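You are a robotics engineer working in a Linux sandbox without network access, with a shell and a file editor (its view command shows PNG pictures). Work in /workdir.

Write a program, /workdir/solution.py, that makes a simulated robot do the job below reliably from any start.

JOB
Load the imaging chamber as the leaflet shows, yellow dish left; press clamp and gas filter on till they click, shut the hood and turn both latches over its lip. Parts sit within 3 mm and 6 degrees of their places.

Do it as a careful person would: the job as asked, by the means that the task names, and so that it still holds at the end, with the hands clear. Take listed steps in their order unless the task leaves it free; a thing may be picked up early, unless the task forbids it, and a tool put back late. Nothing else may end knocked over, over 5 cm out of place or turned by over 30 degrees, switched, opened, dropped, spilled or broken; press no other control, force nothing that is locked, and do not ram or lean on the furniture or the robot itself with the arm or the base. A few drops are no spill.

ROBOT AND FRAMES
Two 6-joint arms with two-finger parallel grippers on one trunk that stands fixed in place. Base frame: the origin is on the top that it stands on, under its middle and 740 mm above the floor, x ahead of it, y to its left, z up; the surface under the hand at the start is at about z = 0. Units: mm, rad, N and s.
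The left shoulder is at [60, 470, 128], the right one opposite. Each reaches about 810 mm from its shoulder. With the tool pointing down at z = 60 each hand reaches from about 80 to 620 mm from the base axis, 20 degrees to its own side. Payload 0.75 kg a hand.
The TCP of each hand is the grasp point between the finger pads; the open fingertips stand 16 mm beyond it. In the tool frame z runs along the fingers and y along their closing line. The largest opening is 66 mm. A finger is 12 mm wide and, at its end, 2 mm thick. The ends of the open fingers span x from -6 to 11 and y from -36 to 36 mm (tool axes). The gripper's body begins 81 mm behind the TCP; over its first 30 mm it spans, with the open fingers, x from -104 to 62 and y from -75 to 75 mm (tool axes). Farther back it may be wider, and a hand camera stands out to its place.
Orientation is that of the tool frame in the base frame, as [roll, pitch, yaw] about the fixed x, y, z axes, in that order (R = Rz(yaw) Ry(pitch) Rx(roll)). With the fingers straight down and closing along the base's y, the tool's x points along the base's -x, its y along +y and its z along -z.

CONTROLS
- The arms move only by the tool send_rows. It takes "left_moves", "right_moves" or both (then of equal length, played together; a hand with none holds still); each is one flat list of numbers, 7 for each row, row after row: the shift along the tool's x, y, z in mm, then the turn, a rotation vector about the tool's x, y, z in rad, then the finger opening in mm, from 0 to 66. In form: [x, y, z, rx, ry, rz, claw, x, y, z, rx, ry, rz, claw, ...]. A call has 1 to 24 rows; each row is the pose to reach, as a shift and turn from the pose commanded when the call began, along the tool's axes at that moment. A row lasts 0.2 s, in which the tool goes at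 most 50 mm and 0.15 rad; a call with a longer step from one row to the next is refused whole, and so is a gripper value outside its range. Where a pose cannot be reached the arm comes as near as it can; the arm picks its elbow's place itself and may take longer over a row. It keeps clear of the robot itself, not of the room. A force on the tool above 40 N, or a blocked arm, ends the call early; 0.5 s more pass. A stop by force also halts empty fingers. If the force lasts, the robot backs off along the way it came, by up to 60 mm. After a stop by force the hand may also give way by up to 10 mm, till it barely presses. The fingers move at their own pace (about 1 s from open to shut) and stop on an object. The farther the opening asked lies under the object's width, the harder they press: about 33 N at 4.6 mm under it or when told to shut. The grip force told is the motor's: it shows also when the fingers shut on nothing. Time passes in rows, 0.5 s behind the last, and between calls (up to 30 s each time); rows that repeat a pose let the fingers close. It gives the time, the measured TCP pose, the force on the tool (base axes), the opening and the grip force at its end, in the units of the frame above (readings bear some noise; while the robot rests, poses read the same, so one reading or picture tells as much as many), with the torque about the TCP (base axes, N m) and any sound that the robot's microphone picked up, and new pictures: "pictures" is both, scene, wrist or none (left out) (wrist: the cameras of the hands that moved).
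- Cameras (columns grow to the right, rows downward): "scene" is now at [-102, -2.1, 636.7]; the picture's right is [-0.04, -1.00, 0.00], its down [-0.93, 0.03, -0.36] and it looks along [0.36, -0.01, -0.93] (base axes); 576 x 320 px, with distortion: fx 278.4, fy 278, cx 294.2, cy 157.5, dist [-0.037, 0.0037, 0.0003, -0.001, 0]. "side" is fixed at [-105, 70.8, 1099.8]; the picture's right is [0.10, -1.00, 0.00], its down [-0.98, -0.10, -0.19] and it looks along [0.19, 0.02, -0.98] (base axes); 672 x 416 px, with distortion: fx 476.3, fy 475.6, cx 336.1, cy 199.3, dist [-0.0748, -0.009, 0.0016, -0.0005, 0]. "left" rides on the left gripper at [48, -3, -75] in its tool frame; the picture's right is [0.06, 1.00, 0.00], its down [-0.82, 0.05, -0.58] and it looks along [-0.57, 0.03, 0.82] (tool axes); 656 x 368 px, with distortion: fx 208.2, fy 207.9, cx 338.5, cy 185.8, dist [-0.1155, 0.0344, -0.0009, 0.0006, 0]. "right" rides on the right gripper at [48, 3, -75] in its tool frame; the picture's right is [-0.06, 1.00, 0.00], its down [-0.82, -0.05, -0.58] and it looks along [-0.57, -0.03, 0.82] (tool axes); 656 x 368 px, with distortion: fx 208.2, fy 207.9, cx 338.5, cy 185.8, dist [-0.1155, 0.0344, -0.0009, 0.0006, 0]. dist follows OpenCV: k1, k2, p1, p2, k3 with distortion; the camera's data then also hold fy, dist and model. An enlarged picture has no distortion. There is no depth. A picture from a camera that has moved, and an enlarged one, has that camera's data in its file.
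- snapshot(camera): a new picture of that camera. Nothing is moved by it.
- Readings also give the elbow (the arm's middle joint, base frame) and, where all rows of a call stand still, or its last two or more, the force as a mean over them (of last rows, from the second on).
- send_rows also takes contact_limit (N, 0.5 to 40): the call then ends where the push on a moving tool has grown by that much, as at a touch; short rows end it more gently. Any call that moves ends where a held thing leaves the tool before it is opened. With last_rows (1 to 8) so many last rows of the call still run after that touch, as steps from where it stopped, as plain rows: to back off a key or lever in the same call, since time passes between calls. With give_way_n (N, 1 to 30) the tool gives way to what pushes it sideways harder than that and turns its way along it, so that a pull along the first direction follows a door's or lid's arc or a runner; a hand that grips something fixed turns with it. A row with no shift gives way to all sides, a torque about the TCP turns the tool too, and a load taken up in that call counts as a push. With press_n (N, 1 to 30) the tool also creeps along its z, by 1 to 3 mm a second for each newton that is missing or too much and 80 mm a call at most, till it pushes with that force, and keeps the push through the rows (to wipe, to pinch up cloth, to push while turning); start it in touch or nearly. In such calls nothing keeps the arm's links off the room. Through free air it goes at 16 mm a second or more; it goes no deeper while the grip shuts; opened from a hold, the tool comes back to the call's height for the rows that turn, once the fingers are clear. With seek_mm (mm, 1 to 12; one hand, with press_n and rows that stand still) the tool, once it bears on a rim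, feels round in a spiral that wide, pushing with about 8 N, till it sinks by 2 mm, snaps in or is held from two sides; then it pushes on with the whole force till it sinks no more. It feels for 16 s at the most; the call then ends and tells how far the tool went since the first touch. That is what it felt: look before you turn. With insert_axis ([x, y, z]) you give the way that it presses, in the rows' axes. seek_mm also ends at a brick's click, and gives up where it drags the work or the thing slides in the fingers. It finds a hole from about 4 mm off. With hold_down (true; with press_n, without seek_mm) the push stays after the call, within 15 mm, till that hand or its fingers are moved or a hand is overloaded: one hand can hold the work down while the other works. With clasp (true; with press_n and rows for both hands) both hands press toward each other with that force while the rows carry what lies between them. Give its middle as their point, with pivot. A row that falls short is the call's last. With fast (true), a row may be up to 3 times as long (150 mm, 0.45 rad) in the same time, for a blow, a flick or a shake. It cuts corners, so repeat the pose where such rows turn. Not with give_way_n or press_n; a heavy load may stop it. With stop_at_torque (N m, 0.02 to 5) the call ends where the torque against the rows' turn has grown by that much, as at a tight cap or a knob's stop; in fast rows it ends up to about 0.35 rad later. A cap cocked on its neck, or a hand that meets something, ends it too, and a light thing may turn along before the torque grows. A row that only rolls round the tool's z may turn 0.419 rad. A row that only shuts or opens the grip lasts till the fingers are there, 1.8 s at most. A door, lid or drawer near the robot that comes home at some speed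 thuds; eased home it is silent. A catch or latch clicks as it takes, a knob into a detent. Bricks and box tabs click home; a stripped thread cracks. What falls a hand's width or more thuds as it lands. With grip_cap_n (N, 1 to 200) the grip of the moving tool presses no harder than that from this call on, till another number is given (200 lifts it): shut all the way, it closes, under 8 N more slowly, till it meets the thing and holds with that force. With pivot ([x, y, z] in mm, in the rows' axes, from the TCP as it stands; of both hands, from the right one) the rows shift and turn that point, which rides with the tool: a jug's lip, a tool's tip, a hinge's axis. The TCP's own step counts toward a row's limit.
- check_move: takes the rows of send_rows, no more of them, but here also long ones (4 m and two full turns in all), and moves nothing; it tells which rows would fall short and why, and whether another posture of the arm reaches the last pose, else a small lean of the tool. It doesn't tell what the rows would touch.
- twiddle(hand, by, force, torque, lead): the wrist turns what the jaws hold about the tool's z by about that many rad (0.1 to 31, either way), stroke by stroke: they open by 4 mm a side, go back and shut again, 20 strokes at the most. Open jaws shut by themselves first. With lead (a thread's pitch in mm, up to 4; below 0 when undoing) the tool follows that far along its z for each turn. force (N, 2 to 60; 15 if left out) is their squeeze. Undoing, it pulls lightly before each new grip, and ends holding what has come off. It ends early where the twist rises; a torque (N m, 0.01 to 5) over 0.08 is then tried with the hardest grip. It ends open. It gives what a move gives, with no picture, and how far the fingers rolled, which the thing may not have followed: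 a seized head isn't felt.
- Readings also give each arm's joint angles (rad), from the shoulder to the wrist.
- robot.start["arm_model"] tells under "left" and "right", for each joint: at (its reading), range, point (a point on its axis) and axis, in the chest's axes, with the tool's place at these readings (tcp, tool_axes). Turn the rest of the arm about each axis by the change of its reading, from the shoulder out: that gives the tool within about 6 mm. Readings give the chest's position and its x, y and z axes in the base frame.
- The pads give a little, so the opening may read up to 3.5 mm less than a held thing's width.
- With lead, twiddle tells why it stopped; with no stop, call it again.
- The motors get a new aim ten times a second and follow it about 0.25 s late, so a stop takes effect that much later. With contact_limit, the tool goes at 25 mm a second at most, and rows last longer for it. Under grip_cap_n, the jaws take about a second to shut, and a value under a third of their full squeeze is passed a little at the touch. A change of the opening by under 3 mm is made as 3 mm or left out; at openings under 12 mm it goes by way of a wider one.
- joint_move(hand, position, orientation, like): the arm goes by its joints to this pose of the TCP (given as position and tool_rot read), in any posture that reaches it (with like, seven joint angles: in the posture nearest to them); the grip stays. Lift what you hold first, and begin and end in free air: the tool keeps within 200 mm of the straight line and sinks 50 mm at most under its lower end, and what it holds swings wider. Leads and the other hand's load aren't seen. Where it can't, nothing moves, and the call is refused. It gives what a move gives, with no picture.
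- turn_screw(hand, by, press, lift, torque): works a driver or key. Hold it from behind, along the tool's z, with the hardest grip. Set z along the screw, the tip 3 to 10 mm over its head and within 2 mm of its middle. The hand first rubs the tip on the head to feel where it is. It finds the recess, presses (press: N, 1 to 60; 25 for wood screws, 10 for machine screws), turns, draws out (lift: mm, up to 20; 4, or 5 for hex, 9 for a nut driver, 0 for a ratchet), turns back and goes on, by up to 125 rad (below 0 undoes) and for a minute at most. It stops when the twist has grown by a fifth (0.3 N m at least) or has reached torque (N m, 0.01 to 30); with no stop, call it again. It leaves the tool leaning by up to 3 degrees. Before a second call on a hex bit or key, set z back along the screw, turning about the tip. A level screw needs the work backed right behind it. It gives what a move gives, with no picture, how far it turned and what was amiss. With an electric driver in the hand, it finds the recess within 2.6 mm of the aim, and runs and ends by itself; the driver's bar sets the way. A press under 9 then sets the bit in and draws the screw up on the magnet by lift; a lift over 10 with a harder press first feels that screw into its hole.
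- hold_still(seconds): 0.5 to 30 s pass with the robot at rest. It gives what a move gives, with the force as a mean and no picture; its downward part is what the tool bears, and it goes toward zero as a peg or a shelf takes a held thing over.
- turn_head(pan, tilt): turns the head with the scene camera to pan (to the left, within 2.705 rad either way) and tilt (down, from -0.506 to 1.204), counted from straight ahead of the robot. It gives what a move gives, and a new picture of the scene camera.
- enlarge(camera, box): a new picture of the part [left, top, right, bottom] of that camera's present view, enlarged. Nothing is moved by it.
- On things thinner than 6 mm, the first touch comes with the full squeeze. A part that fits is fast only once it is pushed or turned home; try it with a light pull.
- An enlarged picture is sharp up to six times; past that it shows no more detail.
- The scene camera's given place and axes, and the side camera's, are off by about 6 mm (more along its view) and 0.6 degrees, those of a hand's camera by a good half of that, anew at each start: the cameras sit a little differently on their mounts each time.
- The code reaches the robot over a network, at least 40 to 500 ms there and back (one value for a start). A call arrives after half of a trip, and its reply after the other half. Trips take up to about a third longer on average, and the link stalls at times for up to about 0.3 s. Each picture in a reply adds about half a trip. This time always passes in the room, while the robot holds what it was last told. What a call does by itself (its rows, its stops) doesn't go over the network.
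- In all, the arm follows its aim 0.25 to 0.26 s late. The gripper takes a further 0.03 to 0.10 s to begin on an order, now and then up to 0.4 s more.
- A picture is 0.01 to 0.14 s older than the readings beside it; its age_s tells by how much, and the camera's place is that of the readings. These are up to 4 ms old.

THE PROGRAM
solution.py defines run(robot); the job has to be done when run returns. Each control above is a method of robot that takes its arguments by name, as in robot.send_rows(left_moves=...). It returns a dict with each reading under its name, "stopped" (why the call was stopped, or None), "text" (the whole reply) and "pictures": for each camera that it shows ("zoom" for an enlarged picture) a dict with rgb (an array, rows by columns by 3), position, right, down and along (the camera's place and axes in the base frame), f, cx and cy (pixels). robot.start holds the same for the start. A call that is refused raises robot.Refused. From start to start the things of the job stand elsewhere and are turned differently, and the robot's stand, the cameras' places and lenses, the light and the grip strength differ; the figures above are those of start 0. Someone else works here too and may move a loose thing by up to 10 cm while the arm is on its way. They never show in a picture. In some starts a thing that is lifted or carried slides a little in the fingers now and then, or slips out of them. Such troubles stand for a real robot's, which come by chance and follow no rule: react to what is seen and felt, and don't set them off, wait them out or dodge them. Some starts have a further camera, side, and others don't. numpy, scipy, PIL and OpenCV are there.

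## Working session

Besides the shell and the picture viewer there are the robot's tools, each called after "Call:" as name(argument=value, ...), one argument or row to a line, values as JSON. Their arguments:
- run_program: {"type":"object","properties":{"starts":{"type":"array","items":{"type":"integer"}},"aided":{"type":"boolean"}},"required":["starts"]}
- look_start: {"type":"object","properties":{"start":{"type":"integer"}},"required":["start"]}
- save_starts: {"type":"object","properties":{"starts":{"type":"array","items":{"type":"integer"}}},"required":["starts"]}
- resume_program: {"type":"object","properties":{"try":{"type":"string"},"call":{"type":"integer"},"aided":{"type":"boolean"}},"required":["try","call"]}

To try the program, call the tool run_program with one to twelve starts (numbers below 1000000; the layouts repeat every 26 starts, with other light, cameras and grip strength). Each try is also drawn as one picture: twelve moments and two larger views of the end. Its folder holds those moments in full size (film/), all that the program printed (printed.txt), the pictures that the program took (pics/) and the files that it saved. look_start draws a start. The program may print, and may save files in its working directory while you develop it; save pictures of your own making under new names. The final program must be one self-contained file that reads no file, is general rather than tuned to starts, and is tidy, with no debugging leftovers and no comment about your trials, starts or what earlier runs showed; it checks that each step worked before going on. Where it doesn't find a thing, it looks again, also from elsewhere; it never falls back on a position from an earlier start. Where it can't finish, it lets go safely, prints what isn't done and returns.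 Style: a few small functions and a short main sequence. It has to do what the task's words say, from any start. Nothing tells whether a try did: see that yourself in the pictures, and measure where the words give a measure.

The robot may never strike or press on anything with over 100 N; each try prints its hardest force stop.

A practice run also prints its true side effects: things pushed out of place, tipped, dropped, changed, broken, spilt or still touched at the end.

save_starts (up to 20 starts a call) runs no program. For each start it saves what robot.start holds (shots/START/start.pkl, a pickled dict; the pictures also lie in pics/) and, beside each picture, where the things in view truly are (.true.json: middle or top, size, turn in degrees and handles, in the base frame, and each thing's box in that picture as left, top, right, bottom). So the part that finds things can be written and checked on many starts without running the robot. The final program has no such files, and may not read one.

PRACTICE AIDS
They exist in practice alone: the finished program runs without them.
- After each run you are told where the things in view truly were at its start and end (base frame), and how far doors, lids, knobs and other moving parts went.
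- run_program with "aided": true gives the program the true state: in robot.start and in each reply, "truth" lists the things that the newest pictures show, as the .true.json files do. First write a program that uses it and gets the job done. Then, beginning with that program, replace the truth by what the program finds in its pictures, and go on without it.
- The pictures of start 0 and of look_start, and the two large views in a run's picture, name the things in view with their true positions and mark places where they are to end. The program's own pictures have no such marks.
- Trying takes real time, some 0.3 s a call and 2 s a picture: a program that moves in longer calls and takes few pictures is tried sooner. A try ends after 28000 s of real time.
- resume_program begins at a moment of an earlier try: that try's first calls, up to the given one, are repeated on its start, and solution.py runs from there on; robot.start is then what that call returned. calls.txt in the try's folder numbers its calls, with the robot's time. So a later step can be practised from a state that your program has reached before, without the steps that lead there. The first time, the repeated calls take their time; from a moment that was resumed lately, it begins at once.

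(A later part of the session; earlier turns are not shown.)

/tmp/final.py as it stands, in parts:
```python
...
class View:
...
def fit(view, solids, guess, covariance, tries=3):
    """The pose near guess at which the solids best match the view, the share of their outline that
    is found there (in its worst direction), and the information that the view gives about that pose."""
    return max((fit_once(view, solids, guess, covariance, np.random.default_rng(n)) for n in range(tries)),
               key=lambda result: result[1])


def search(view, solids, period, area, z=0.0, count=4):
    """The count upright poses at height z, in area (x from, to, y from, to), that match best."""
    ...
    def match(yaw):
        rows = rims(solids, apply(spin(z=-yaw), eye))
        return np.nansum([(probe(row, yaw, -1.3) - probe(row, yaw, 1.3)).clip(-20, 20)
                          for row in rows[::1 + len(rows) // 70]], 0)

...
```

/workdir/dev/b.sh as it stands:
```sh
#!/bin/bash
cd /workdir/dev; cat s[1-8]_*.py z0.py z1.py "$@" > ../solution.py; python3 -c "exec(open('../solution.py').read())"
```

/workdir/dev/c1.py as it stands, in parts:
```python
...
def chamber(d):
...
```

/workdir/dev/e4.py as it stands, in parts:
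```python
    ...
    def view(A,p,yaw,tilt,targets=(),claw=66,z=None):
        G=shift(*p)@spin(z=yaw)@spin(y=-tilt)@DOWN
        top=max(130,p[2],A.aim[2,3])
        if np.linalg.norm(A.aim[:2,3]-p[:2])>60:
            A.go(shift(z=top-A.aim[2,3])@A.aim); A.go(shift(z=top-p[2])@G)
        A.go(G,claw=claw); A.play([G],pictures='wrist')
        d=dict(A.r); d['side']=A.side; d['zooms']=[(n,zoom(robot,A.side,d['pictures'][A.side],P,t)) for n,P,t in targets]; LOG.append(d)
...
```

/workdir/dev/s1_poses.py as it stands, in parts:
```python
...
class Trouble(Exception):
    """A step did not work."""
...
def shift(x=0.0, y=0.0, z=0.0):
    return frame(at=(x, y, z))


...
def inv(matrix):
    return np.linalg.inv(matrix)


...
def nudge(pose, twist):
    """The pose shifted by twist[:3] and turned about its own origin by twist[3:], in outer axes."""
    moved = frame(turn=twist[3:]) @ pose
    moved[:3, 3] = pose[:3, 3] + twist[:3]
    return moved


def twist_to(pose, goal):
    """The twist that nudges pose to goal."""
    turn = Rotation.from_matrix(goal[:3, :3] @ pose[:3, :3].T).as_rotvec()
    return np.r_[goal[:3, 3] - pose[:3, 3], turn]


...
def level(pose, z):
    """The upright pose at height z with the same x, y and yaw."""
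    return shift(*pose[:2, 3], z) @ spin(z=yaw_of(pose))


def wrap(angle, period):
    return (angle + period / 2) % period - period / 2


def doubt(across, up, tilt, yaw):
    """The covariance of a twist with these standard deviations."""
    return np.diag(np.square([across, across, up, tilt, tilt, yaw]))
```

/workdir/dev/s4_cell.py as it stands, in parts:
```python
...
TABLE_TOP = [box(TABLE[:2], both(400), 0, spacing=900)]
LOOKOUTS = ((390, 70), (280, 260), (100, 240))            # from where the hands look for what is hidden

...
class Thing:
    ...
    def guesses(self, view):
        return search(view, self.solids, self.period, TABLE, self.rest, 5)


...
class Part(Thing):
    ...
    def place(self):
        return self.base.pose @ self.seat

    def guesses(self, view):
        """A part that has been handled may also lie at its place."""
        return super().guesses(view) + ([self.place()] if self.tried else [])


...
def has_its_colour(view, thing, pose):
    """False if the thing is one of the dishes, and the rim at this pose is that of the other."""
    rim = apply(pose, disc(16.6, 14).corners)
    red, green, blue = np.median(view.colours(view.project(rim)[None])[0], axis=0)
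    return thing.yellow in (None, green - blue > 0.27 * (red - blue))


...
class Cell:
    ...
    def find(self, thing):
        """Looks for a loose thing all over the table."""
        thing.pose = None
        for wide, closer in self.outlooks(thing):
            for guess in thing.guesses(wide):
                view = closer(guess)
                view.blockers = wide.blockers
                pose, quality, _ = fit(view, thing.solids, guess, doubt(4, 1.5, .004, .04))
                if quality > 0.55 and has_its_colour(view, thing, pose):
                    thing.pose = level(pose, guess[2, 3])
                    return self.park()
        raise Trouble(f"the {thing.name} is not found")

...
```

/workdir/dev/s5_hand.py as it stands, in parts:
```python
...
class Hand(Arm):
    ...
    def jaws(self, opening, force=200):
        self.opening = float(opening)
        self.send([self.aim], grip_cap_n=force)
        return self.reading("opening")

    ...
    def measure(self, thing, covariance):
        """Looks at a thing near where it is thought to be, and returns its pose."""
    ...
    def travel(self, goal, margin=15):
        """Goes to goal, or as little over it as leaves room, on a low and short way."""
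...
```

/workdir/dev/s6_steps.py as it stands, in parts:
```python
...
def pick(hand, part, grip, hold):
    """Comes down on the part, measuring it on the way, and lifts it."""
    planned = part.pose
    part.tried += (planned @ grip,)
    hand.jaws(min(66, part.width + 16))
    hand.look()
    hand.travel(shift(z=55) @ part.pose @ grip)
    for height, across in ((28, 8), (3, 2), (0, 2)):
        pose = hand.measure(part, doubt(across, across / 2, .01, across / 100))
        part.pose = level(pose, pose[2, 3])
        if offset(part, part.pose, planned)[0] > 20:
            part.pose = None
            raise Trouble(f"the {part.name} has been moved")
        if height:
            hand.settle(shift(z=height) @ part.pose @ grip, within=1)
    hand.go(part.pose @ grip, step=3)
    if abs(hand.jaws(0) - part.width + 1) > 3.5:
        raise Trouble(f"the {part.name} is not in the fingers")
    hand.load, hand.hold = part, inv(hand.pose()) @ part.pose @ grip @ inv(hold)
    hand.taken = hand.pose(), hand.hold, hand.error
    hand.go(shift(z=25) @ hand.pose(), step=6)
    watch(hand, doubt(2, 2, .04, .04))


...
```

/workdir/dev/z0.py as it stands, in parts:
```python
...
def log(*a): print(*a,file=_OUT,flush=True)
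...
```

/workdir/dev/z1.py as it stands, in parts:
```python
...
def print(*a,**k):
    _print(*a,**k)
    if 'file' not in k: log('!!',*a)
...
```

Call:
run_program(
  starts=[76,46],
  aided=true,
)

```text
start 76: the program ran to its end; ended at 934 s after 522 calls; force stops 0; side effects: none; picture: runs/047_start76/film.png
truly, at the start (base frame, mm): wick trough middle [225.0, 343.0, 10.0], turned -83.0 degrees; dish carrier middle [148.0, 261.0, 17.0], turned -90.0 degrees; imaging dish middle [14.0, -122.0, 7.0], turned -78.0 degrees; dish cover middle [184.0, -148.0, 5.0], turned -83.0 degrees; imaging dish middle [75.0, -175.0, 7.0], turned -99.0 degrees; dish cover middle [118.0, -265.0, 5.0], turned -118.0 degrees; dish clamp middle [-2.0, 229.0, 8.0], turned -100.0 degrees; gas filter middle [308.0, -186.0, 24.0], turned -111.0 degrees; leaflet middle [374.0, 327.0, 133.0], turned -88.0 degrees; filter peg middle [308.0, -186.0, 7.0], turned -111.0 degrees; chamber hood middle [266.0, 70.0, 85.0], turned to 105.0 degrees (shut 0.0, open 105.0); left hood latch middle [87.0, 126.0, 38.0], turned to 0.0 degrees (shut 90.0, open 0.0)
truly, at the end (base frame, mm): wick trough middle [198.0, 70.0, 26.0], turned -90.0 degrees; dish carrier middle [147.0, 70.0, 33.0], turned -90.0 degrees; imaging dish middle [147.0, 104.0, 26.0], turned -77.0 degrees; dish cover middle [147.0, 104.0, 31.0], turned -97.0 degrees; imaging dish middle [146.0, 36.0, 26.0], turned -142.0 degrees; dish cover middle [146.0, 36.0, 31.0], turned -148.0 degrees; dish clamp middle [147.0, 70.0, 45.0], turned -90.0 degrees; gas filter middle [165.0, -40.0, 42.0], turned -110.0 degrees; leaflet middle [374.0, 327.0, 133.0], turned -88.0 degrees; filter peg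 middle [308.0, -186.0, 7.0], turned -111.0 degrees; left hood latch middle [88.0, 125.0, 38.0], turned to 90.0 degrees (shut 90.0, open 0.0)
truly, parts that move: chamber hood turns from 0 (shut) to 105 (open) degrees: 105 at the start, -0 to 105 on the way, -0 at the end; left hood latch turns from 90 (shut) to 0 (open) degrees: 0 at the start, 0 to 90 on the way, 90 at the end; right hood latch turns from 90 (shut) to 0 (open) degrees: 0 at the start, 0 to 90 on the way, 90 at the end
the trough has been moved
TEST: dishes swapped
the yellow dish is not where it was
TEST: beside the red one
the yellow dish has been moved
The chamber is loaded, shut and latched.

start 46: the program ran to its end; ended at 813 s after 526 calls; force stops 0; side effects: none; picture: runs/047_start46/film.png
truly, at the start (base frame, mm): wick trough middle [322.0, 189.0, 10.0], turned -93.0 degrees; dish carrier middle [210.0, 242.0, 17.0], turned -100.0 degrees; imaging dish middle [58.0, -219.0, 7.0], turned -110.0 degrees; dish cover middle [178.0, -197.0, 5.0], turned -75.0 degrees; imaging dish middle [50.0, -140.0, 7.0], turned -89.0 degrees; dish cover middle [161.0, -295.0, 5.0], turned -88.0 degrees; dish clamp middle [77.0, 246.0, 8.0], turned -110.0 degrees; gas filter middle [294.0, -219.0, 24.0], turned -94.0 degrees; chamber hood middle [316.0, 20.0, 85.0], turned to 105.0 degrees (shut 0.0, open 105.0); leaflet middle [455.0, 382.0, 133.0], turned -90.0 degrees; right hood latch middle [137.0, -36.0, 38.0], turned to 0.0 degrees (shut 90.0, open 0.0); filter peg middle [294.0, -219.0, 7.0], turned -94.0 degrees; left hood latch middle [137.0, 76.0, 38.0], turned to 0.0 degrees (shut 90.0, open 0.0)
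truly, at the end (base frame, mm): wick trough middle [248.0, 20.0, 26.0], turned -90.0 degrees; dish carrier middle [196.0, 19.0, 33.0], turned -90.0 degrees; imaging dish middle [197.0, 54.0, 26.0], turned -103.0 degrees; dish cover middle [196.0, 55.0, 31.0], turned -73.0 degrees; imaging dish middle [196.0, -15.0, 26.0], turned -89.0 degrees; dish cover middle [196.0, -15.0, 31.0], turned -88.0 degrees; dish clamp middle [196.0, 19.0, 45.0], turned -90.0 degrees; gas filter middle [215.0, -90.0, 42.0], turned -95.0 degrees; leaflet middle [455.0, 382.0, 133.0], turned -90.0 degrees; filter peg middle [294.0, -219.0, 7.0], turned -94.0 degrees
truly, parts that move: chamber hood turns from 0 (shut) to 105 (open) degrees: 105 at the start, -0 to 105 on the way, -0 at the end; right hood latch turns from 90 (shut) to 0 (open) degrees: 0 at the start, 0 to 90 on the way, 90 at the end; left hood latch turns from 90 (shut) to 0 (open) degrees: 0 at the start, 0 to 90 on the way, 90 at the end
the left hand was stopped: stopped in row 6 (left hand): the held thing left the tool; the commanded pose is now the measured one
TEST: dishes swapped
the yellow dish is not where it was
TEST: beside the red one
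the yellow dish has been moved
The chamber is loaded, shut and latched.
```

```bash
cd /workdir; for d in runs/0[2-4]*_start*; do [ -f $d/log.txt ] || continue; python3 - $d <<'E'
import sys,re
d=sys.argv[1]; L=open(d+'/log.txt').read().split('\n'); step=''; sub=''
for i,l in enumerate(L):
    if l.startswith('>> load'): step=l[8:]
    if l.startswith('>> ') and not l.startswith('>> offset'): sub=l[3:].split()[0]
    if l.startswith('!!') and ('left the tool' in l or 'slid' in l):
        prev=[x for x in L[:i] if re.match('(left|right) t=',x)]
        print(d[5:],step,'|',sub,'|',l[3:60][-40:],'|',prev[-2][:50],'->',prev[-1][:80], 'THUD' if 'thud' in prev[-1] else '')
E
done; ls -d runs/0[2-4]*_start* | wc -l
```

```text
027_start1 carrier | pick |  stopped: stopped in row 6 (left hand):  | left t=159 rows 1 at [174.  263.9  25.9] F [ 0.2 - -> left t=162 rows 6 at [174.1 263.2  52.8] F [ 0.2  1.1 -0.8] open 0.0 stopped in  
037_start60 carrier | pick |  stopped: stopped in row 6 (left hand):  | left t=144 rows 1 at [213.  241.2  27.5] F [-1.2   -> left t=146 rows 6 at [214.3 239.   54.2] F [-2.3  3.   0.5] open 0.0 stopped in  
037_start60 carrier | set_down |  stopped: stopped in row 8 (left hand):  | left t=190 rows 1 at [214.2 235.8  53.6] F [ 2.4 - -> left t=193 rows 14 at [208.9 124.3  90.2] F [-0.5 -0.1  0.2] open 0.0 stopped in 
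037_start79 carrier | set_down |  stopped: stopped in row 10 (left hand): | left t=192 rows 1 at [163.  253.5  51.2] F [ 0.4 - -> left t=197 rows 17 at [150.2 132.6 100. ] F [ 2.8 -7.5  2. ] open 0.0 stopped in 
046_start13 carrier | set_down | arrier has slid or turned in the fingers | left t=190 rows 17 at [139.3  57.6  80.2] F [-1.7  -> left t=190 rows 1 at [139.3  57.5  80.3] F [-2.9 12.7 -2.6] open 15.1  
047_start46 carrier | pick |  stopped: stopped in row 6 (left hand):  | left t=136 rows 1 at [213.2 236.8  26.7] F [ 3.4 - -> left t=138 rows 6 at [213.1 236.9  52.4] F [ 0.  -0.1  0.2] open 0.0 stopped in  
123
```

```bash
cd /workdir; for d in runs/037_start60 runs/037_start79; do echo == $d; grep -n "^!!" $d/log.txt | cut -c1-140; n=$(grep -n "left the tool" $d/log.txt | tail -1 | cut -d: -f1); sed -n "$((n-14)),$((n+34))p" $d/log.txt | grep -v "look err\|marks" | cut -c1-150; done; grep -n -B12 -A3 "slid or" runs/046_start13/log.txt | cut -c1-150
```

```text
== runs/037_start60
169:!! the left hand was stopped: stopped in row 6 (left hand): the held thing left the tool; the commanded pose is now the measured one
227:!! the left hand was stopped: stopped in row 8 (left hand): the held thing left the tool; the commanded pose is now the measured one
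1017:!! The chamber is loaded, shut and latched.
    fit 65 CARRIER q=0.83 n=172 d=[-0.1 -0.6 -0.5] [ 0.  -0.2 -0. ]
>> offset carrier
   offset 2.54 -0.45 [ 0.8  2.4 -0.4] [ 0.   0.  -0.1]
left t=186 rows 2 at [213.1 238.   26.4] F [-0.3 -0.7  4. ] open 32.1 
left t=187 rows 1 at [213.4 238.   26. ] F [ 2.5 -3.3  5.1] open 15.1 
left t=189 rows 6 at [214.1 236.2  53.2] F [ 3.3 -6.6 -5. ] open 15.1 
left t=190 rows 1 at [214.2 235.8  53.6] F [ 2.4 -3.6 -5.4] open 15.1 
    fit 67 CARRIER q=0.73 n=131 d=[ 0.2 -0.2 -0. ] [-0.3 -0.   0.2]
>> set_down carrier
left t=193 rows 14 at [208.9 124.3  90.2] F [-0.5 -0.1  0.2] open 0.0 stopped in row 8 (left hand): the held thing left the tool; the commanded pose i
!! the left hand was stopped: stopped in row 8 (left hand): the held thing left the tool; the commanded pose is now the measured one
left t=194 rows 1 at [208.9 124.3  90.2] F [-0.1 -0.6  0. ] open 0.0 
>> let_go
left t=195 rows 1 at [208.9 124.4  90.2] F [ 1.  -5.2  0.4] open 10.0 
left t=197 rows 7 at [208.3 125.8 113.9] F [ 1.4 -1.1 -6.9] open 10.0 
left t=202 rows 22 at [248.5 471.2 257. ] F [-3.7 -1.2 -6.2] open 10.0 
>> load carrier
    fit 68 LEAFLET q=0.88 n=87 d=[ 0.3 -0.1  0.2] [0.2 0.  0.1]
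    fit 69 CARRIER q=0.55 n=227 d=[ 0.   0.7 -0.2] [-0.2 -0.1 -0.4]
    fit 70 DISH q=0.52 n=100 d=[ 0.2 -0.5  0. ] [-0. -0.  0.]
    fit 71 DISH q=0.51 n=100 d=[ 0.5 -0.7  0. ] [-0. -0.  0.]
    fit 72 COVER q=0.92 n=102 d=[-0.7  0.2 -0.1] [ 0.  0. -0.]
    fit 73 COVER q=0.91 n=102 d=[-0.9  0.2 -0.1] [0. 0. 0.]
    fit 74 CLAMP q=0.94 n=220 d=[ 0.1  0.  -0. ] [-0.  0. -0.]
    fit 75 FILTER q=0.68 n=48 d=[-0.2 -0.1 -0. ] [-0. -0. -0.]
>> plan_grip carrier
   plan left yaw -82.0 lean -0.0 [ 2.6  0.  27. ] seat yaw -90.0 1.9s
>> pick carrier
left t=211 rows 1 at [257.6 468.9 258.1] F [ 2.3  0.7 -0.1] open 32.1 
left t=212 rows 1 at [257.6 468.9 258.2] F [ 1.1 -0.3 -0.1] open 32.1 
left t=217 rows 20 at [210.1 175.3  74.6] F [-2.6  7.2  0.6] open 32.1 
left t=218 rows 1 at [210.2 175.1  74.6] F [-3.1  8.2  0.3] open 32.1 
    fit 78 CARRIER q=0.69 n=208 d=[ 0.2 -0.9  1.8] [-2.7 -0.2 -2.5]
>> offset carrier
   offset 3.80 1.85 [ 0.2 -0.9  1.8] [ 0.   0.  -2.5]
left t=220 rows 7 at [209.4 177.   49.8] F [-0.1  0.4  4.3] open 32.1 
left t=223 rows 8 at [212.5 175.7  54.3] F [ 0.4 -1.5  4.8] open 32.1 
left t=225 rows 7 at [211.9 174.6  55.9] F [ 0.7 -0.6  4.1] open 32.1 
left t=227 rows 7 at [211.7 174.   54.7] F [-1.4  1.   4.3] open 32.1 
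  settled miss [ 0.6 -0.5  2.1] [-0.3 -0.1  0. ] sag [  0.8 -12.9  -7.8  -2.   -1.2   1.6]
left t=228 rows 1 at [211.7 174.   54.6] F [-1.4  0.9  3.9] open 32.1 
== runs/037_start79
173:!! the left hand was stopped: stopped in row 10 (left hand): the held thing left the tool; the commanded pose is now the measured one
300:!! the yellow dish is not where it was
964:!! The chamber is loaded, shut and latched.
    fit 49 CARRIER q=0.88 n=171 d=[ 0.3 -0.4  0.1] [-0.2  0.2 -0.1]
>> offset carrier
   offset 2.86 -1.67 [ 2.2 -0.5 -1.7] [ 0.   0.  -0.5]
left t=188 rows 3 at [162.5 252.4  25.3] F [ 0.2 -0.9  5.5] open 32.1 
left t=189 rows 1 at [163.4 252.9  25.2] F [ 0.7 -1.5  7. ] open 15.0 
left t=191 rows 6 at [162.9 253.7  50.9] F [  0.3  -1.3 -10.5] open 11.1 
left t=192 rows 1 at [163.  253.5  51.2] F [ 0.4 -0.9 -9.1] open 11.1 
    fit 51 CARRIER q=0.11 n=117 d=[ 4.4  2.2 -1.8] [-0.4 -0.7 -0.1]
    fit 52 CARRIER q=0.90 n=121 d=[  0.3   0.5 -18.8] [ 0.1  0.5 -0.2]
>> set_down carrier
left t=197 rows 17 at [150.2 132.6 100. ] F [ 2.8 -7.5  2. ] open 0.0 stopped in row 10 (left hand): the held thing left the tool; the commanded pose 
!! the left hand was stopped: stopped in row 10 (left hand): the held thing left the tool; the commanded pose is now the measured one
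left t=198 rows 1 at [150.2 132.7  99.9] F [ 1.6 -6.4  2.2] open 0.0 
>> let_go
left t=200 rows 1 at [150.4 132.7  99.9] F [ 0.9 -0.5  0.4] open 9.9 
left t=202 rows 6 at [150.2 133.9 123.2] F [ 0.1 -0.3 -7.5] open 9.9 
left t=208 rows 22 at [249.7 470.5 257.1] F [-5.5 -0.1 -5.6] open 9.9 
>> load carrier
    fit 53 LEAFLET q=0.59 n=109 d=[ 0.5  0.5 -0. ] [-0.1 -0.   0.1]
    fit 54 CARRIER q=0.55 n=254 d=[-1.3  1.5  1.4] [-0.2 -0.2 -1.4]
    fit 55 DISH q=0.41 n=100 d=[ 0.1 -0.8  0.1] [-0. -0. -0.]
    fit 56 DISH q=0.66 n=100 d=[ 0.2 -0.6  0. ] [-0. -0. -0.]
    fit 57 COVER q=0.87 n=102 d=[-0.6  0.3 -0.1] [ 0.  0. -0.]
    fit 58 COVER q=0.93 n=102 d=[-0.8  0.2 -0.1] [ 0.  0. -0.]
    fit 59 CLAMP q=0.96 n=220 d=[-0.   0.1 -0. ] [ 0.  0. -0.]
    fit 60 FILTER q=0.71 n=49 d=[-0.4 -0.1 -0. ] [-0. -0.  0.]
>> plan_grip carrier
   plan left yaw -95.0 lean -0.0 [-2.6  0.  27. ] seat yaw -90.0 2.3s
>> pick carrier
left t=221 rows 1 at [243.3 467.2 257.3] F [-1.7 -0.2 -2.7] open 32.1 
left t=222 rows 1 at [243.3 467.3 257.3] F [-1.4 -0.2 -1. ] open 32.1 
left t=228 rows 20 at [146.4 176.7  76.3] F [-3.2  9.  -0.2] open 32.1 
left t=229 rows 1 at [146.5 176.4  76.5] F [-2.1  7.6  0. ] open 32.1 
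    fit 63 CARRIER q=0.89 n=216 d=[ 0.  -0.   3.9] [-2.8  0.2 -1.5]
>> offset carrier
   offset 2.06 3.93 [ 0.  -0.   3.9] [ 0.   0.  -1.5]
left t=232 rows 8 at [146.5 175.9  54.2] F [ 0.5 -2.1  4.9] open 32.1 
left t=234 rows 7 at [146.8 174.3  55.5] F [ 0.4 -1.8  5.2] open 32.1 
left t=237 rows 7 at [146.7 174.1  57.1] F [ 0.3 -2.3  6.1] open 32.1 
left t=239 rows 7 at [147.  173.1  58.7] F [ 1.1 -1.6  5.5] open 32.1 
  settled miss [ 0.2 -0.1  0.3] [-0.1 -0.   0.2] sag [ -0.1 -13.2  -4.4   0.2  -1.2  -0.7]
left t=241 rows 1 at [146.9 173.3  58.5] F [ 0.8 -1.5  4.5] open 32.1 
199-left t=184 rows 6 at [151.3 310.6  52.1] F [ -1.2  -1.  -10.6] open 15.1 
200-left t=185 rows 1 at [151.4 310.4  52.4] F [-0.2 -0.8 -9.3] open 15.1 
201-    fit 63 marks q=0.50 n=188 d=[-0.8 -0.3  0.2] [-0.1  0.  -0.1]
202-  look err [ 1.1 -0.1 -0.8 -3.9  0.9 -1.1] [-3.1 -2.  -2.6]
203-    fit 64 CARRIER q=0.87 n=129 d=[ 0.4 -0.  -0.3] [-0.1  0.1  0.1]
204->> set_down carrier
205-left t=190 rows 17 at [139.3  57.6  80.2] F [-1.7 13.7 -3.9] open 15.1 
206-left t=190 rows 1 at [139.3  57.5  80.3] F [-2.9 12.7 -2.6] open 15.1 
207-    fit 65 marks q=0.98 n=220 d=[ 2.8  1.6 -1.7] [ 0.3 -0.1 -0.3]
208-  look err [ 0.7 -0.2 -1.  -4.   0.9 -1.7] [-2.7 -1.9 -2.7]
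209-    fit 66 CARRIER q=0.26 n=130 d=[ 0.7  1.6 -2.3] [-1.4 -2.   1.8]
210-    fit 67 CARRIER q=0.80 n=150 d=[ 0.1 -4.6  0.5] [-18.1  -0.8  -3.1]
211:!! the carrier has slid or turned in the fingers
212-left t=193 rows 1 at [136.7  55.8  82.3] F [-2.4 11.1 -2.1] open 15.1 
213->> put_back carrier
214-left t=194 rows 3 at [136.6  56.9  96.2] F [ 0.6 -0.1 -9.3] open 15.1 
```

```bash
cd /workdir/dev; mkdir -p old/v39; cp s[1-8]_*.py old/v39/; python3 - <<'E'
def sub(f,a,b):
    s=open(f).read(); assert s.count(a)==1,(f,a); open(f,'w').write(s.replace(a,b))
sub('s1_poses.py','''def wrap(angle''','''def squared(pose):
    """The pose made upright, unless it clearly leans."""
    return pose if pose[2, 2] < np.cos(0.06) else level(pose, pose[2, 3])


def wrap(angle''')
sub('s4_cell.py','''        """A part that has been handled may also lie at its place."""
        return super().guesses(view) + ([self.place()] if self.tried else [])
''','''        """A part that has been handled may also lie at its place, or have fallen onto the chamber."""
        yield from super().guesses(view)
        if self.tried:
            yield self.place()
            bare, around = copy(view), self.place()[:2, 3].repeat(2) + (-130, 130, -190, 190)
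            bare.blockers = []
            yield from search(bare, self.solids, self.period, around, 20)
''')
sub('s4_cell.py','''                view = closer(guess)
                view.blockers = wide.blockers
                pose, quality, _ = fit(view, thing.solids, guess, doubt(4, 1.5, .004, .04))
                if quality > 0.55 and has_its_colour(view, thing, pose):
                    thing.pose = level(pose, guess[2, 3])
''','''                view, flat = closer(guess), guess[2, 3] == thing.rest
                view.blockers = wide.blockers
                pose, quality, _ = fit(view, thing.solids, guess, doubt(4, 1.5, .004, .04) if flat else ASKEW)
                if quality > 0.55 and has_its_colour(view, thing, pose):
                    thing.pose = level(pose, thing.rest) if flat else squared(pose)
''')
sub('s4_cell.py','''LOOKOUTS =''','''ASKEW = doubt(5, 6, .1, .06)                              # for a part that lies on other things
LOOKOUTS =''')
sub('s6_steps.py','''    planned = part.pose
''','''    planned, tilt = part.pose, .01 if part.pose[2, 3] < part.rest + 5 else .05
''')
sub('s6_steps.py','''        pose = hand.measure(part, doubt(across, across / 2, .01, across / 100))
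        part.pose = level(pose, pose[2, 3])
''','''        part.pose = squared(hand.measure(part, doubt(across, across / 2, tilt, across / 100)))
''')
E
cat > zd.py <<'E'

_done=set(); _set_down=set_down
import os
_rng=np.random.default_rng()
def set_down(hand,part,goal):
    if part.name in ('trough','carrier','cover of the yellow dish','cover of the red dish','clamp') and part.name not in _done and _rng.random()<_P.get(part.name,0):
        _done.add(part.name)
        end=shift(z=part.entry+20)@goal@inv(hand.hold); share=_rng.uniform(.55,1)
        hand.travel(nudge(hand.pose(),twist_to(hand.pose(),end)*share))
        at=hand.pose()@hand.hold
        hand.jaws(part.width+5); 
        raise Trouble('TEST: dropped %s at share %.2f, %s'%(part.name,share,(at-goal)[:3,3]))
    return _set_down(hand,part,goal)
_P={'trough':.5,'carrier':.8,'cover of the yellow dish':.4,'cover of the red dish':.4,'clamp':.6}
def shut_hood(cell): pass
def turn_latch(*a): pass
E
./b.sh zd.py
```

```text
(no output)
```

Call:
run_program(
  starts=[65,66,67,68,69,70],
  aided=true,
)

```text
start 65: the program ran to its end; ended at 723 s after 470 calls; force stops 0; side effects: none; picture: runs/048_start65/film.png
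truly, at the start (base frame, mm): wick trough middle [284.0, 242.0, 10.0], turned -89.0 degrees; dish carrier middle [154.0, 323.0, 17.0], turned -86.0 degrees; imaging dish middle [81.0, -207.0, 7.0], turned -61.0 degrees; dish cover middle [195.0, -159.0, 5.0], turned -91.0 degrees; imaging dish middle [18.0, -85.0, 7.0], turned -122.0 degrees; dish cover middle [221.0, -249.0, 5.0], turned -101.0 degrees; dish clamp middle [33.0, 290.0, 8.0], turned -67.0 degrees; gas filter middle [263.0, -112.0, 24.0], turned -101.0 degrees; leaflet middle [420.0, 308.0, 133.0], turned -93.0 degrees; chamber hood middle [266.0, 70.0, 85.0], turned to 105.0 degrees (shut 0.0, open 105.0); left hood latch middle [87.0, 126.0, 38.0], turned to 0.0 degrees (shut 90.0, open 0.0); filter peg middle [263.0, -112.0, 7.0], turned -101.0 degrees
truly, at the end (base frame, mm): wick trough middle [197.0, 70.0, 26.0], turned -90.0 degrees; dish carrier middle [146.0, 70.0, 33.0], turned -90.0 degrees; imaging dish middle [146.0, 103.0, 26.0], turned -62.0 degrees; dish cover middle [146.0, 104.0, 31.0], turned -53.0 degrees; imaging dish middle [146.0, 36.0, 26.0], turned -121.0 degrees; dish cover middle [146.0, 36.0, 31.0], turned -132.0 degrees; dish clamp middle [146.0, 70.0, 45.0], turned -90.0 degrees; gas filter middle [165.0, -40.0, 42.0], turned -132.0 degrees; leaflet middle [420.0, 308.0, 133.0], turned -93.0 degrees; chamber hood middle [266.0, 70.0, 85.0], turned to 105.0 degrees (shut 0.0, open 105.0); filter peg middle [262.0, -113.0, 7.0], turned -101.0 degrees; left hood latch middle [87.0, 126.0, 38.0], turned to 0.0 degrees (shut 90.0, open 0.0)
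truly, parts that move: chamber hood turns from 0 (shut) to 105 (open) degrees: 105 at the start, 105 to 105 on the way, 105 at the end; left hood latch turns from 90 (shut) to 0 (open) degrees: 0 at the start, 0 to 0 on the way, 0 at the end; right hood latch turns from 90 (shut) to 0 (open) degrees: 0 at the start, 0 to 0 on the way, 0 at the end
the carrier has slid or turned in the fingers
TEST: dropped cover of the yellow dish at share 0.70, [ 12.7 -80.5  32. ]
The chamber is loaded, shut and latched.

start 66: the program ran to its end; ended at 848 s after 586 calls; force stops 0; side effects: none; picture: runs/048_start66/film.png
truly, at the start (base frame, mm): wick trough middle [280.0, 255.0, 10.0], turned -92.0 degrees; dish carrier middle [216.0, 292.0, 17.0], turned -87.0 degrees; imaging dish middle [53.0, -230.0, 7.0], turned -73.0 degrees; dish cover middle [131.0, -192.0, 5.0], turned -123.0 degrees; imaging dish middle [61.0, -92.0, 7.0], turned -129.0 degrees; dish cover middle [238.0, -276.0, 5.0], turned -118.0 degrees; dish clamp middle [30.0, 205.0, 8.0], turned -102.0 degrees; gas filter middle [293.0, -178.0, 24.0], turned -72.0 degrees; chamber hood middle [316.0, 20.0, 85.0], turned to 105.0 degrees (shut 0.0, open 105.0); filter peg middle [293.0, -178.0, 7.0], turned -72.0 degrees; right hood latch middle [137.0, -36.0, 38.0], turned to 0.0 degrees (shut 90.0, open 0.0); leaflet middle [440.0, 351.0, 133.0], turned -97.0 degrees; left hood latch middle [137.0, 76.0, 38.0], turned to 0.0 degrees (shut 90.0, open 0.0)
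truly, at the end (base frame, mm): wick trough middle [247.0, 19.0, 26.0], turned -90.0 degrees; dish carrier middle [196.0, 19.0, 33.0], turned -90.0 degrees; imaging dish middle [197.0, 53.0, 26.0], turned -72.0 degrees; dish cover middle [198.0, 53.0, 31.0], turned -130.0 degrees; imaging dish middle [196.0, -14.0, 26.0], turned -131.0 degrees; dish cover middle [196.0, -14.0, 31.0], turned -119.0 degrees; dish clamp middle [196.0, 19.0, 45.0], turned -89.0 degrees; gas filter middle [215.0, -90.0, 42.0], turned -72.0 degrees; leaflet middle [440.0, 351.0, 133.0], turned -97.0 degrees; filter peg middle [286.0, -201.0, 7.0], turned -73.0 degrees
truly, parts that move: chamber hood turns from 0 (shut) to 105 (open) degrees: 105 at the start, 105 to 105 on the way, 105 at the end; right hood latch turns from 90 (shut) to 0 (open) degrees: 0 at the start, 0 to 0 on the way, 0 at the end; left hood latch turns from 90 (shut) to 0 (open) degrees: 0 at the start, 0 to 0 on the way, -0 at the end
TEST: dropped carrier at share 0.98, [ 1.   7.8 37.3]
TEST: dropped cover of the red dish at share 0.91, [  3.5 -23.8  22.7]
the cover of the red dish is not where it was
the cover of the red dish has slid or turned in the fingers
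TEST: dropped clamp at share 0.73, [-43.9  52.3  33.6]
The chamber is loaded, shut and latched.

start 67: the program ran to its end; ended at 725 s after 491 calls; force stops 0; side effects: none; picture: runs/048_start67/film.png
truly, at the start (base frame, mm): wick trough middle [281.0, 210.0, 10.0], turned -85.0 degrees; dish carrier middle [194.0, 290.0, 17.0], turned -77.0 degrees; imaging dish middle [109.0, -296.0, 7.0], turned -107.0 degrees; dish cover middle [218.0, -199.0, 5.0], turned -67.0 degrees; imaging dish middle [19.0, -136.0, 7.0], turned -78.0 degrees; dish cover middle [236.0, -270.0, 5.0], turned -81.0 degrees; dish clamp middle [81.0, 223.0, 8.0], turned -122.0 degrees; gas filter middle [305.0, -180.0, 24.0], turned -64.0 degrees; chamber hood middle [316.0, 20.0, 85.0], turned to 105.0 degrees (shut 0.0, open 105.0); filter peg middle [305.0, -180.0, 7.0], turned -64.0 degrees; left hood latch middle [137.0, 76.0, 38.0], turned to 0.0 degrees (shut 90.0, open 0.0); right hood latch middle [137.0, -36.0, 38.0], turned to 0.0 degrees (shut 90.0, open 0.0); leaflet middle [449.0, 365.0, 133.0], turned -100.0 degrees
truly, at the end (base frame, mm): wick trough middle [247.0, 20.0, 26.0], turned -90.0 degrees; dish carrier middle [196.0, 20.0, 33.0], turned -90.0 degrees; imaging dish middle [197.0, 54.0, 26.0], turned -107.0 degrees; dish cover middle [197.0, 54.0, 31.0], turned -67.0 degrees; imaging dish middle [197.0, -14.0, 26.0], turned -63.0 degrees; dish cover middle [197.0, -14.0, 31.0], turned -81.0 degrees; dish clamp middle [196.0, 20.0, 45.0], turned -89.0 degrees; gas filter middle [215.0, -90.0, 42.0], turned -79.0 degrees; leaflet middle [449.0, 365.0, 133.0], turned -100.0 degrees; filter peg middle [305.0, -180.0, 7.0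], turned -64.0 degrees
truly, parts that move: chamber hood turns from 0 (shut) to 105 (open) degrees: 105 at the start, 105 to 105 on the way, 105 at the end; left hood latch turns from 90 (shut) to 0 (open) degrees: 0 at the start, 0 to 7 on the way, 7 at the end; right hood latch turns from 90 (shut) to 0 (open) degrees: 0 at the start, 0 to 0.1 on the way, 0.1 at the end
TEST: dropped clamp at share 0.92, [-10.3  14.9  28.6]
the clamp has slid or turned in the fingers
The chamber is loaded, shut and latched.

start 68: the program ran to its end; ended at 645 s after 441 calls; force stops 0; side effects: none; picture: runs/048_start68/film.png
truly, at the start (base frame, mm): wick trough middle [286.0, 230.0, 10.0], turned -90.0 degrees; dish carrier middle [203.0, 282.0, 17.0], turned -106.0 degrees; imaging dish middle [121.0, -301.0, 7.0], turned -66.0 degrees; dish cover middle [212.0, -176.0, 5.0], turned -97.0 degrees; imaging dish middle [43.0, -114.0, 7.0], turned -82.0 degrees; dish cover middle [131.0, -226.0, 5.0], turned -100.0 degrees; dish clamp middle [78.0, 226.0, 8.0], turned -80.0 degrees; gas filter middle [280.0, -231.0, 24.0], turned -108.0 degrees; chamber hood middle [316.0, 20.0, 85.0], turned to 105.0 degrees (shut 0.0, open 105.0); filter peg middle [280.0, -231.0, 7.0], turned -108.0 degrees; right hood latch middle [137.0, -36.0, 38.0], turned to 0.0 degrees (shut 90.0, open 0.0); leaflet middle [426.0, 363.0, 133.0], turned -91.0 degrees; left hood latch middle [137.0, 76.0, 38.0], turned to 0.0 degrees (shut 90.0, open 0.0)
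truly, at the end (base frame, mm): wick trough middle [247.0, 20.0, 26.0], turned -90.0 degrees; dish carrier middle [196.0, 19.0, 33.0], turned -90.0 degrees; imaging dish middle [196.0, 54.0, 26.0], turned -67.0 degrees; dish cover middle [196.0, -15.0, 31.0], turned -126.0 degrees; imaging dish middle [196.0, -14.0, 26.0], turned -66.0 degrees; dish cover middle [196.0, 53.0, 31.0], turned -100.0 degrees; dish clamp middle [196.0, 19.0, 45.0], turned -90.0 degrees; gas filter middle [215.0, -90.0, 42.0], turned -108.0 degrees; leaflet middle [426.0, 363.0, 133.0], turned -91.0 degrees; filter peg middle [280.0, -231.0, 7.0], turned -108.0 degrees
truly, parts that move: chamber hood turns from 0 (shut) to 105 (open) degrees: 105 at the start, 105 to 105 on the way, 105 at the end; right hood latch turns from 90 (shut) to 0 (open) degrees: 0 at the start, 0 to 0 on the way, 0 at the end; left hood latch turns from 90 (shut) to 0 (open) degrees: 0 at the start, 0 to 0 on the way, 0 at the end
TEST: dropped cover of the red dish at share 0.73, [  6.5 -45.   33.4]
The chamber is loaded, shut and latched.

start 69: the program ran to its end; ended at 720 s after 464 calls; force stops 0; side effects: none; picture: runs/048_start69/film.png
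truly, at the start (base frame, mm): wick trough middle [244.0, 158.0, 10.0], turned -96.0 degrees; dish carrier middle [168.0, 190.0, 17.0], turned -82.0 degrees; imaging dish middle [94.0, -296.0, 7.0], turned -81.0 degrees; dish cover middle [198.0, -209.0, 5.0], turned -84.0 degrees; imaging dish middle [-5.0, -220.0, 7.0], turned -64.0 degrees; dish cover middle [263.0, -344.0, 5.0], turned -105.0 degrees; dish clamp middle [38.0, 124.0, 8.0], turned -117.0 degrees; gas filter middle [369.0, -190.0, 24.0], turned -113.0 degrees; leaflet middle [405.0, 309.0, 133.0], turned -96.0 degrees; filter peg middle [369.0, -190.0, 7.0], turned -113.0 degrees; chamber hood middle [266.0, -30.0, 85.0], turned to 105.0 degrees (shut 0.0, open 105.0)
truly, at the end (base frame, mm): wick trough middle [197.0, -31.0, 26.0], turned -90.0 degrees; dish carrier middle [146.0, -30.0, 33.0], turned -90.0 degrees; imaging dish middle [145.0, 5.0, 26.0], turned -81.0 degrees; dish cover middle [145.0, 4.0, 31.0], turned -60.0 degrees; imaging dish middle [145.0, -63.0, 26.0], turned -63.0 degrees; dish cover middle [145.0, -64.0, 31.0], turned -105.0 degrees; dish clamp middle [98.0, -20.0, 31.0], turned -107.0 degrees; gas filter middle [369.0, -190.0, 24.0], turned -113.0 degrees; leaflet middle [405.0, 309.0, 133.0], turned -96.0 degrees; filter peg middle [369.0, -190.0, 7.0], turned -113.0 degrees
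truly, parts that move: chamber hood turns from 0 (shut) to 105 (open) degrees: 105 at the start, 105 to 105 on the way, 105 at the end; left hood latch turns from 90 (shut) to 0 (open) degrees: 0 at the start, 0 to 0 on the way, 0 at the end; right hood latch turns from 90 (shut) to 0 (open) degrees: 0 at the start, 0 to 0 on the way, 0 at the end
TEST: dropped carrier at share 0.94, [ 3.3 13.7 39.2]
the cover of the yellow dish has been moved
TEST: dropped cover of the yellow dish at share 0.99, [ 0.5 -5.1 38.1]
TEST: dropped clamp at share 0.84, [-19.2  26.1  39.4]
the right hand was stopped: out of reach
no hand reaches the clamp and its place
no hand reaches the clamp and its place
no hand reaches the clamp and its place
no hand reaches the clamp and its place
no hand reaches the clamp and its place
no hand reaches the clamp and its place
Not done: load the clamp, load the gas filter, shut the hood, turn the left latch, turn the right latch

start 70: the program ran to its end; ended at 1361 s after 767 calls; force stops 0; side effects: none; picture: runs/048_start70/film.png
truly, at the start (base frame, mm): wick trough middle [275.0, 296.0, 10.0], turned -88.0 degrees; dish carrier middle [206.0, 218.0, 17.0], turned -89.0 degrees; imaging dish middle [23.0, -196.0, 7.0], turned -116.0 degrees; dish cover middle [267.0, -166.0, 5.0], turned -81.0 degrees; imaging dish middle [92.0, -161.0, 7.0], turned -81.0 degrees; dish cover middle [327.0, -295.0, 5.0], turned -111.0 degrees; dish clamp middle [18.0, 244.0, 8.0], turned -76.0 degrees; gas filter middle [337.0, -194.0, 24.0], turned -93.0 degrees; chamber hood middle [316.0, 20.0, 85.0], turned to 105.0 degrees (shut 0.0, open 105.0); filter peg middle [337.0, -194.0, 7.0], turned -93.0 degrees; right hood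 latch middle [137.0, -36.0, 38.0], turned to 0.0 degrees (shut 90.0, open 0.0); leaflet middle [436.0, 377.0, 133.0], turned -87.0 degrees; left hood latch middle [137.0, 76.0, 38.0], turned to 0.0 degrees (shut 90.0, open 0.0)
truly, at the end (base frame, mm): wick trough middle [248.0, 19.0, 26.0], turned -90.0 degrees; dish carrier middle [195.0, 20.0, 33.0], turned -90.0 degrees; imaging dish middle [196.0, 55.0, 26.0], turned -117.0 degrees; dish cover middle [195.0, 56.0, 31.0], turned 29.0 degrees; imaging dish middle [196.0, -14.0, 26.0], turned -81.0 degrees; dish cover middle [196.0, -15.0, 31.0], turned -112.0 degrees; dish clamp middle [153.0, 93.0, 35.0], turned -88.0 degrees; gas filter middle [337.0, -194.0, 24.0], turned -93.0 degrees; leaflet middle [436.0, 377.0, 133.0], turned -87.0 degrees; filter peg middle [337.0, -194.0, 7.0], turned -93.0 degrees
truly, parts that move: chamber hood turns from 0 (shut) to 105 (open) degrees: 105 at the start, 105 to 105 on the way, 105 at the end; right hood latch turns from 90 (shut) to 0 (open) degrees: 0 at the start, 0 to 0 on the way, 0 at the end; left hood latch turns from 90 (shut) to 0 (open) degrees: 0 at the start, 0 to 0 on the way, 0 at the end
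TEST: dropped carrier at share 0.98, [-0.2  4.1 38.4]
TEST: dropped cover of the yellow dish at share 0.69, [ 20.2 -67.8  46.3]
TEST: dropped clamp at share 0.71, [-52.9  63.5  34.3]
the clamp is not where it was
the clamp is not where it was
the clamp is not where it was
the clamp is not found
the clamp is not where it was
the clamp is not where it was
the clamp is not where it was
Not done: load the clamp, load the gas filter, shut the hood, turn the left latch, turn the right latch
```

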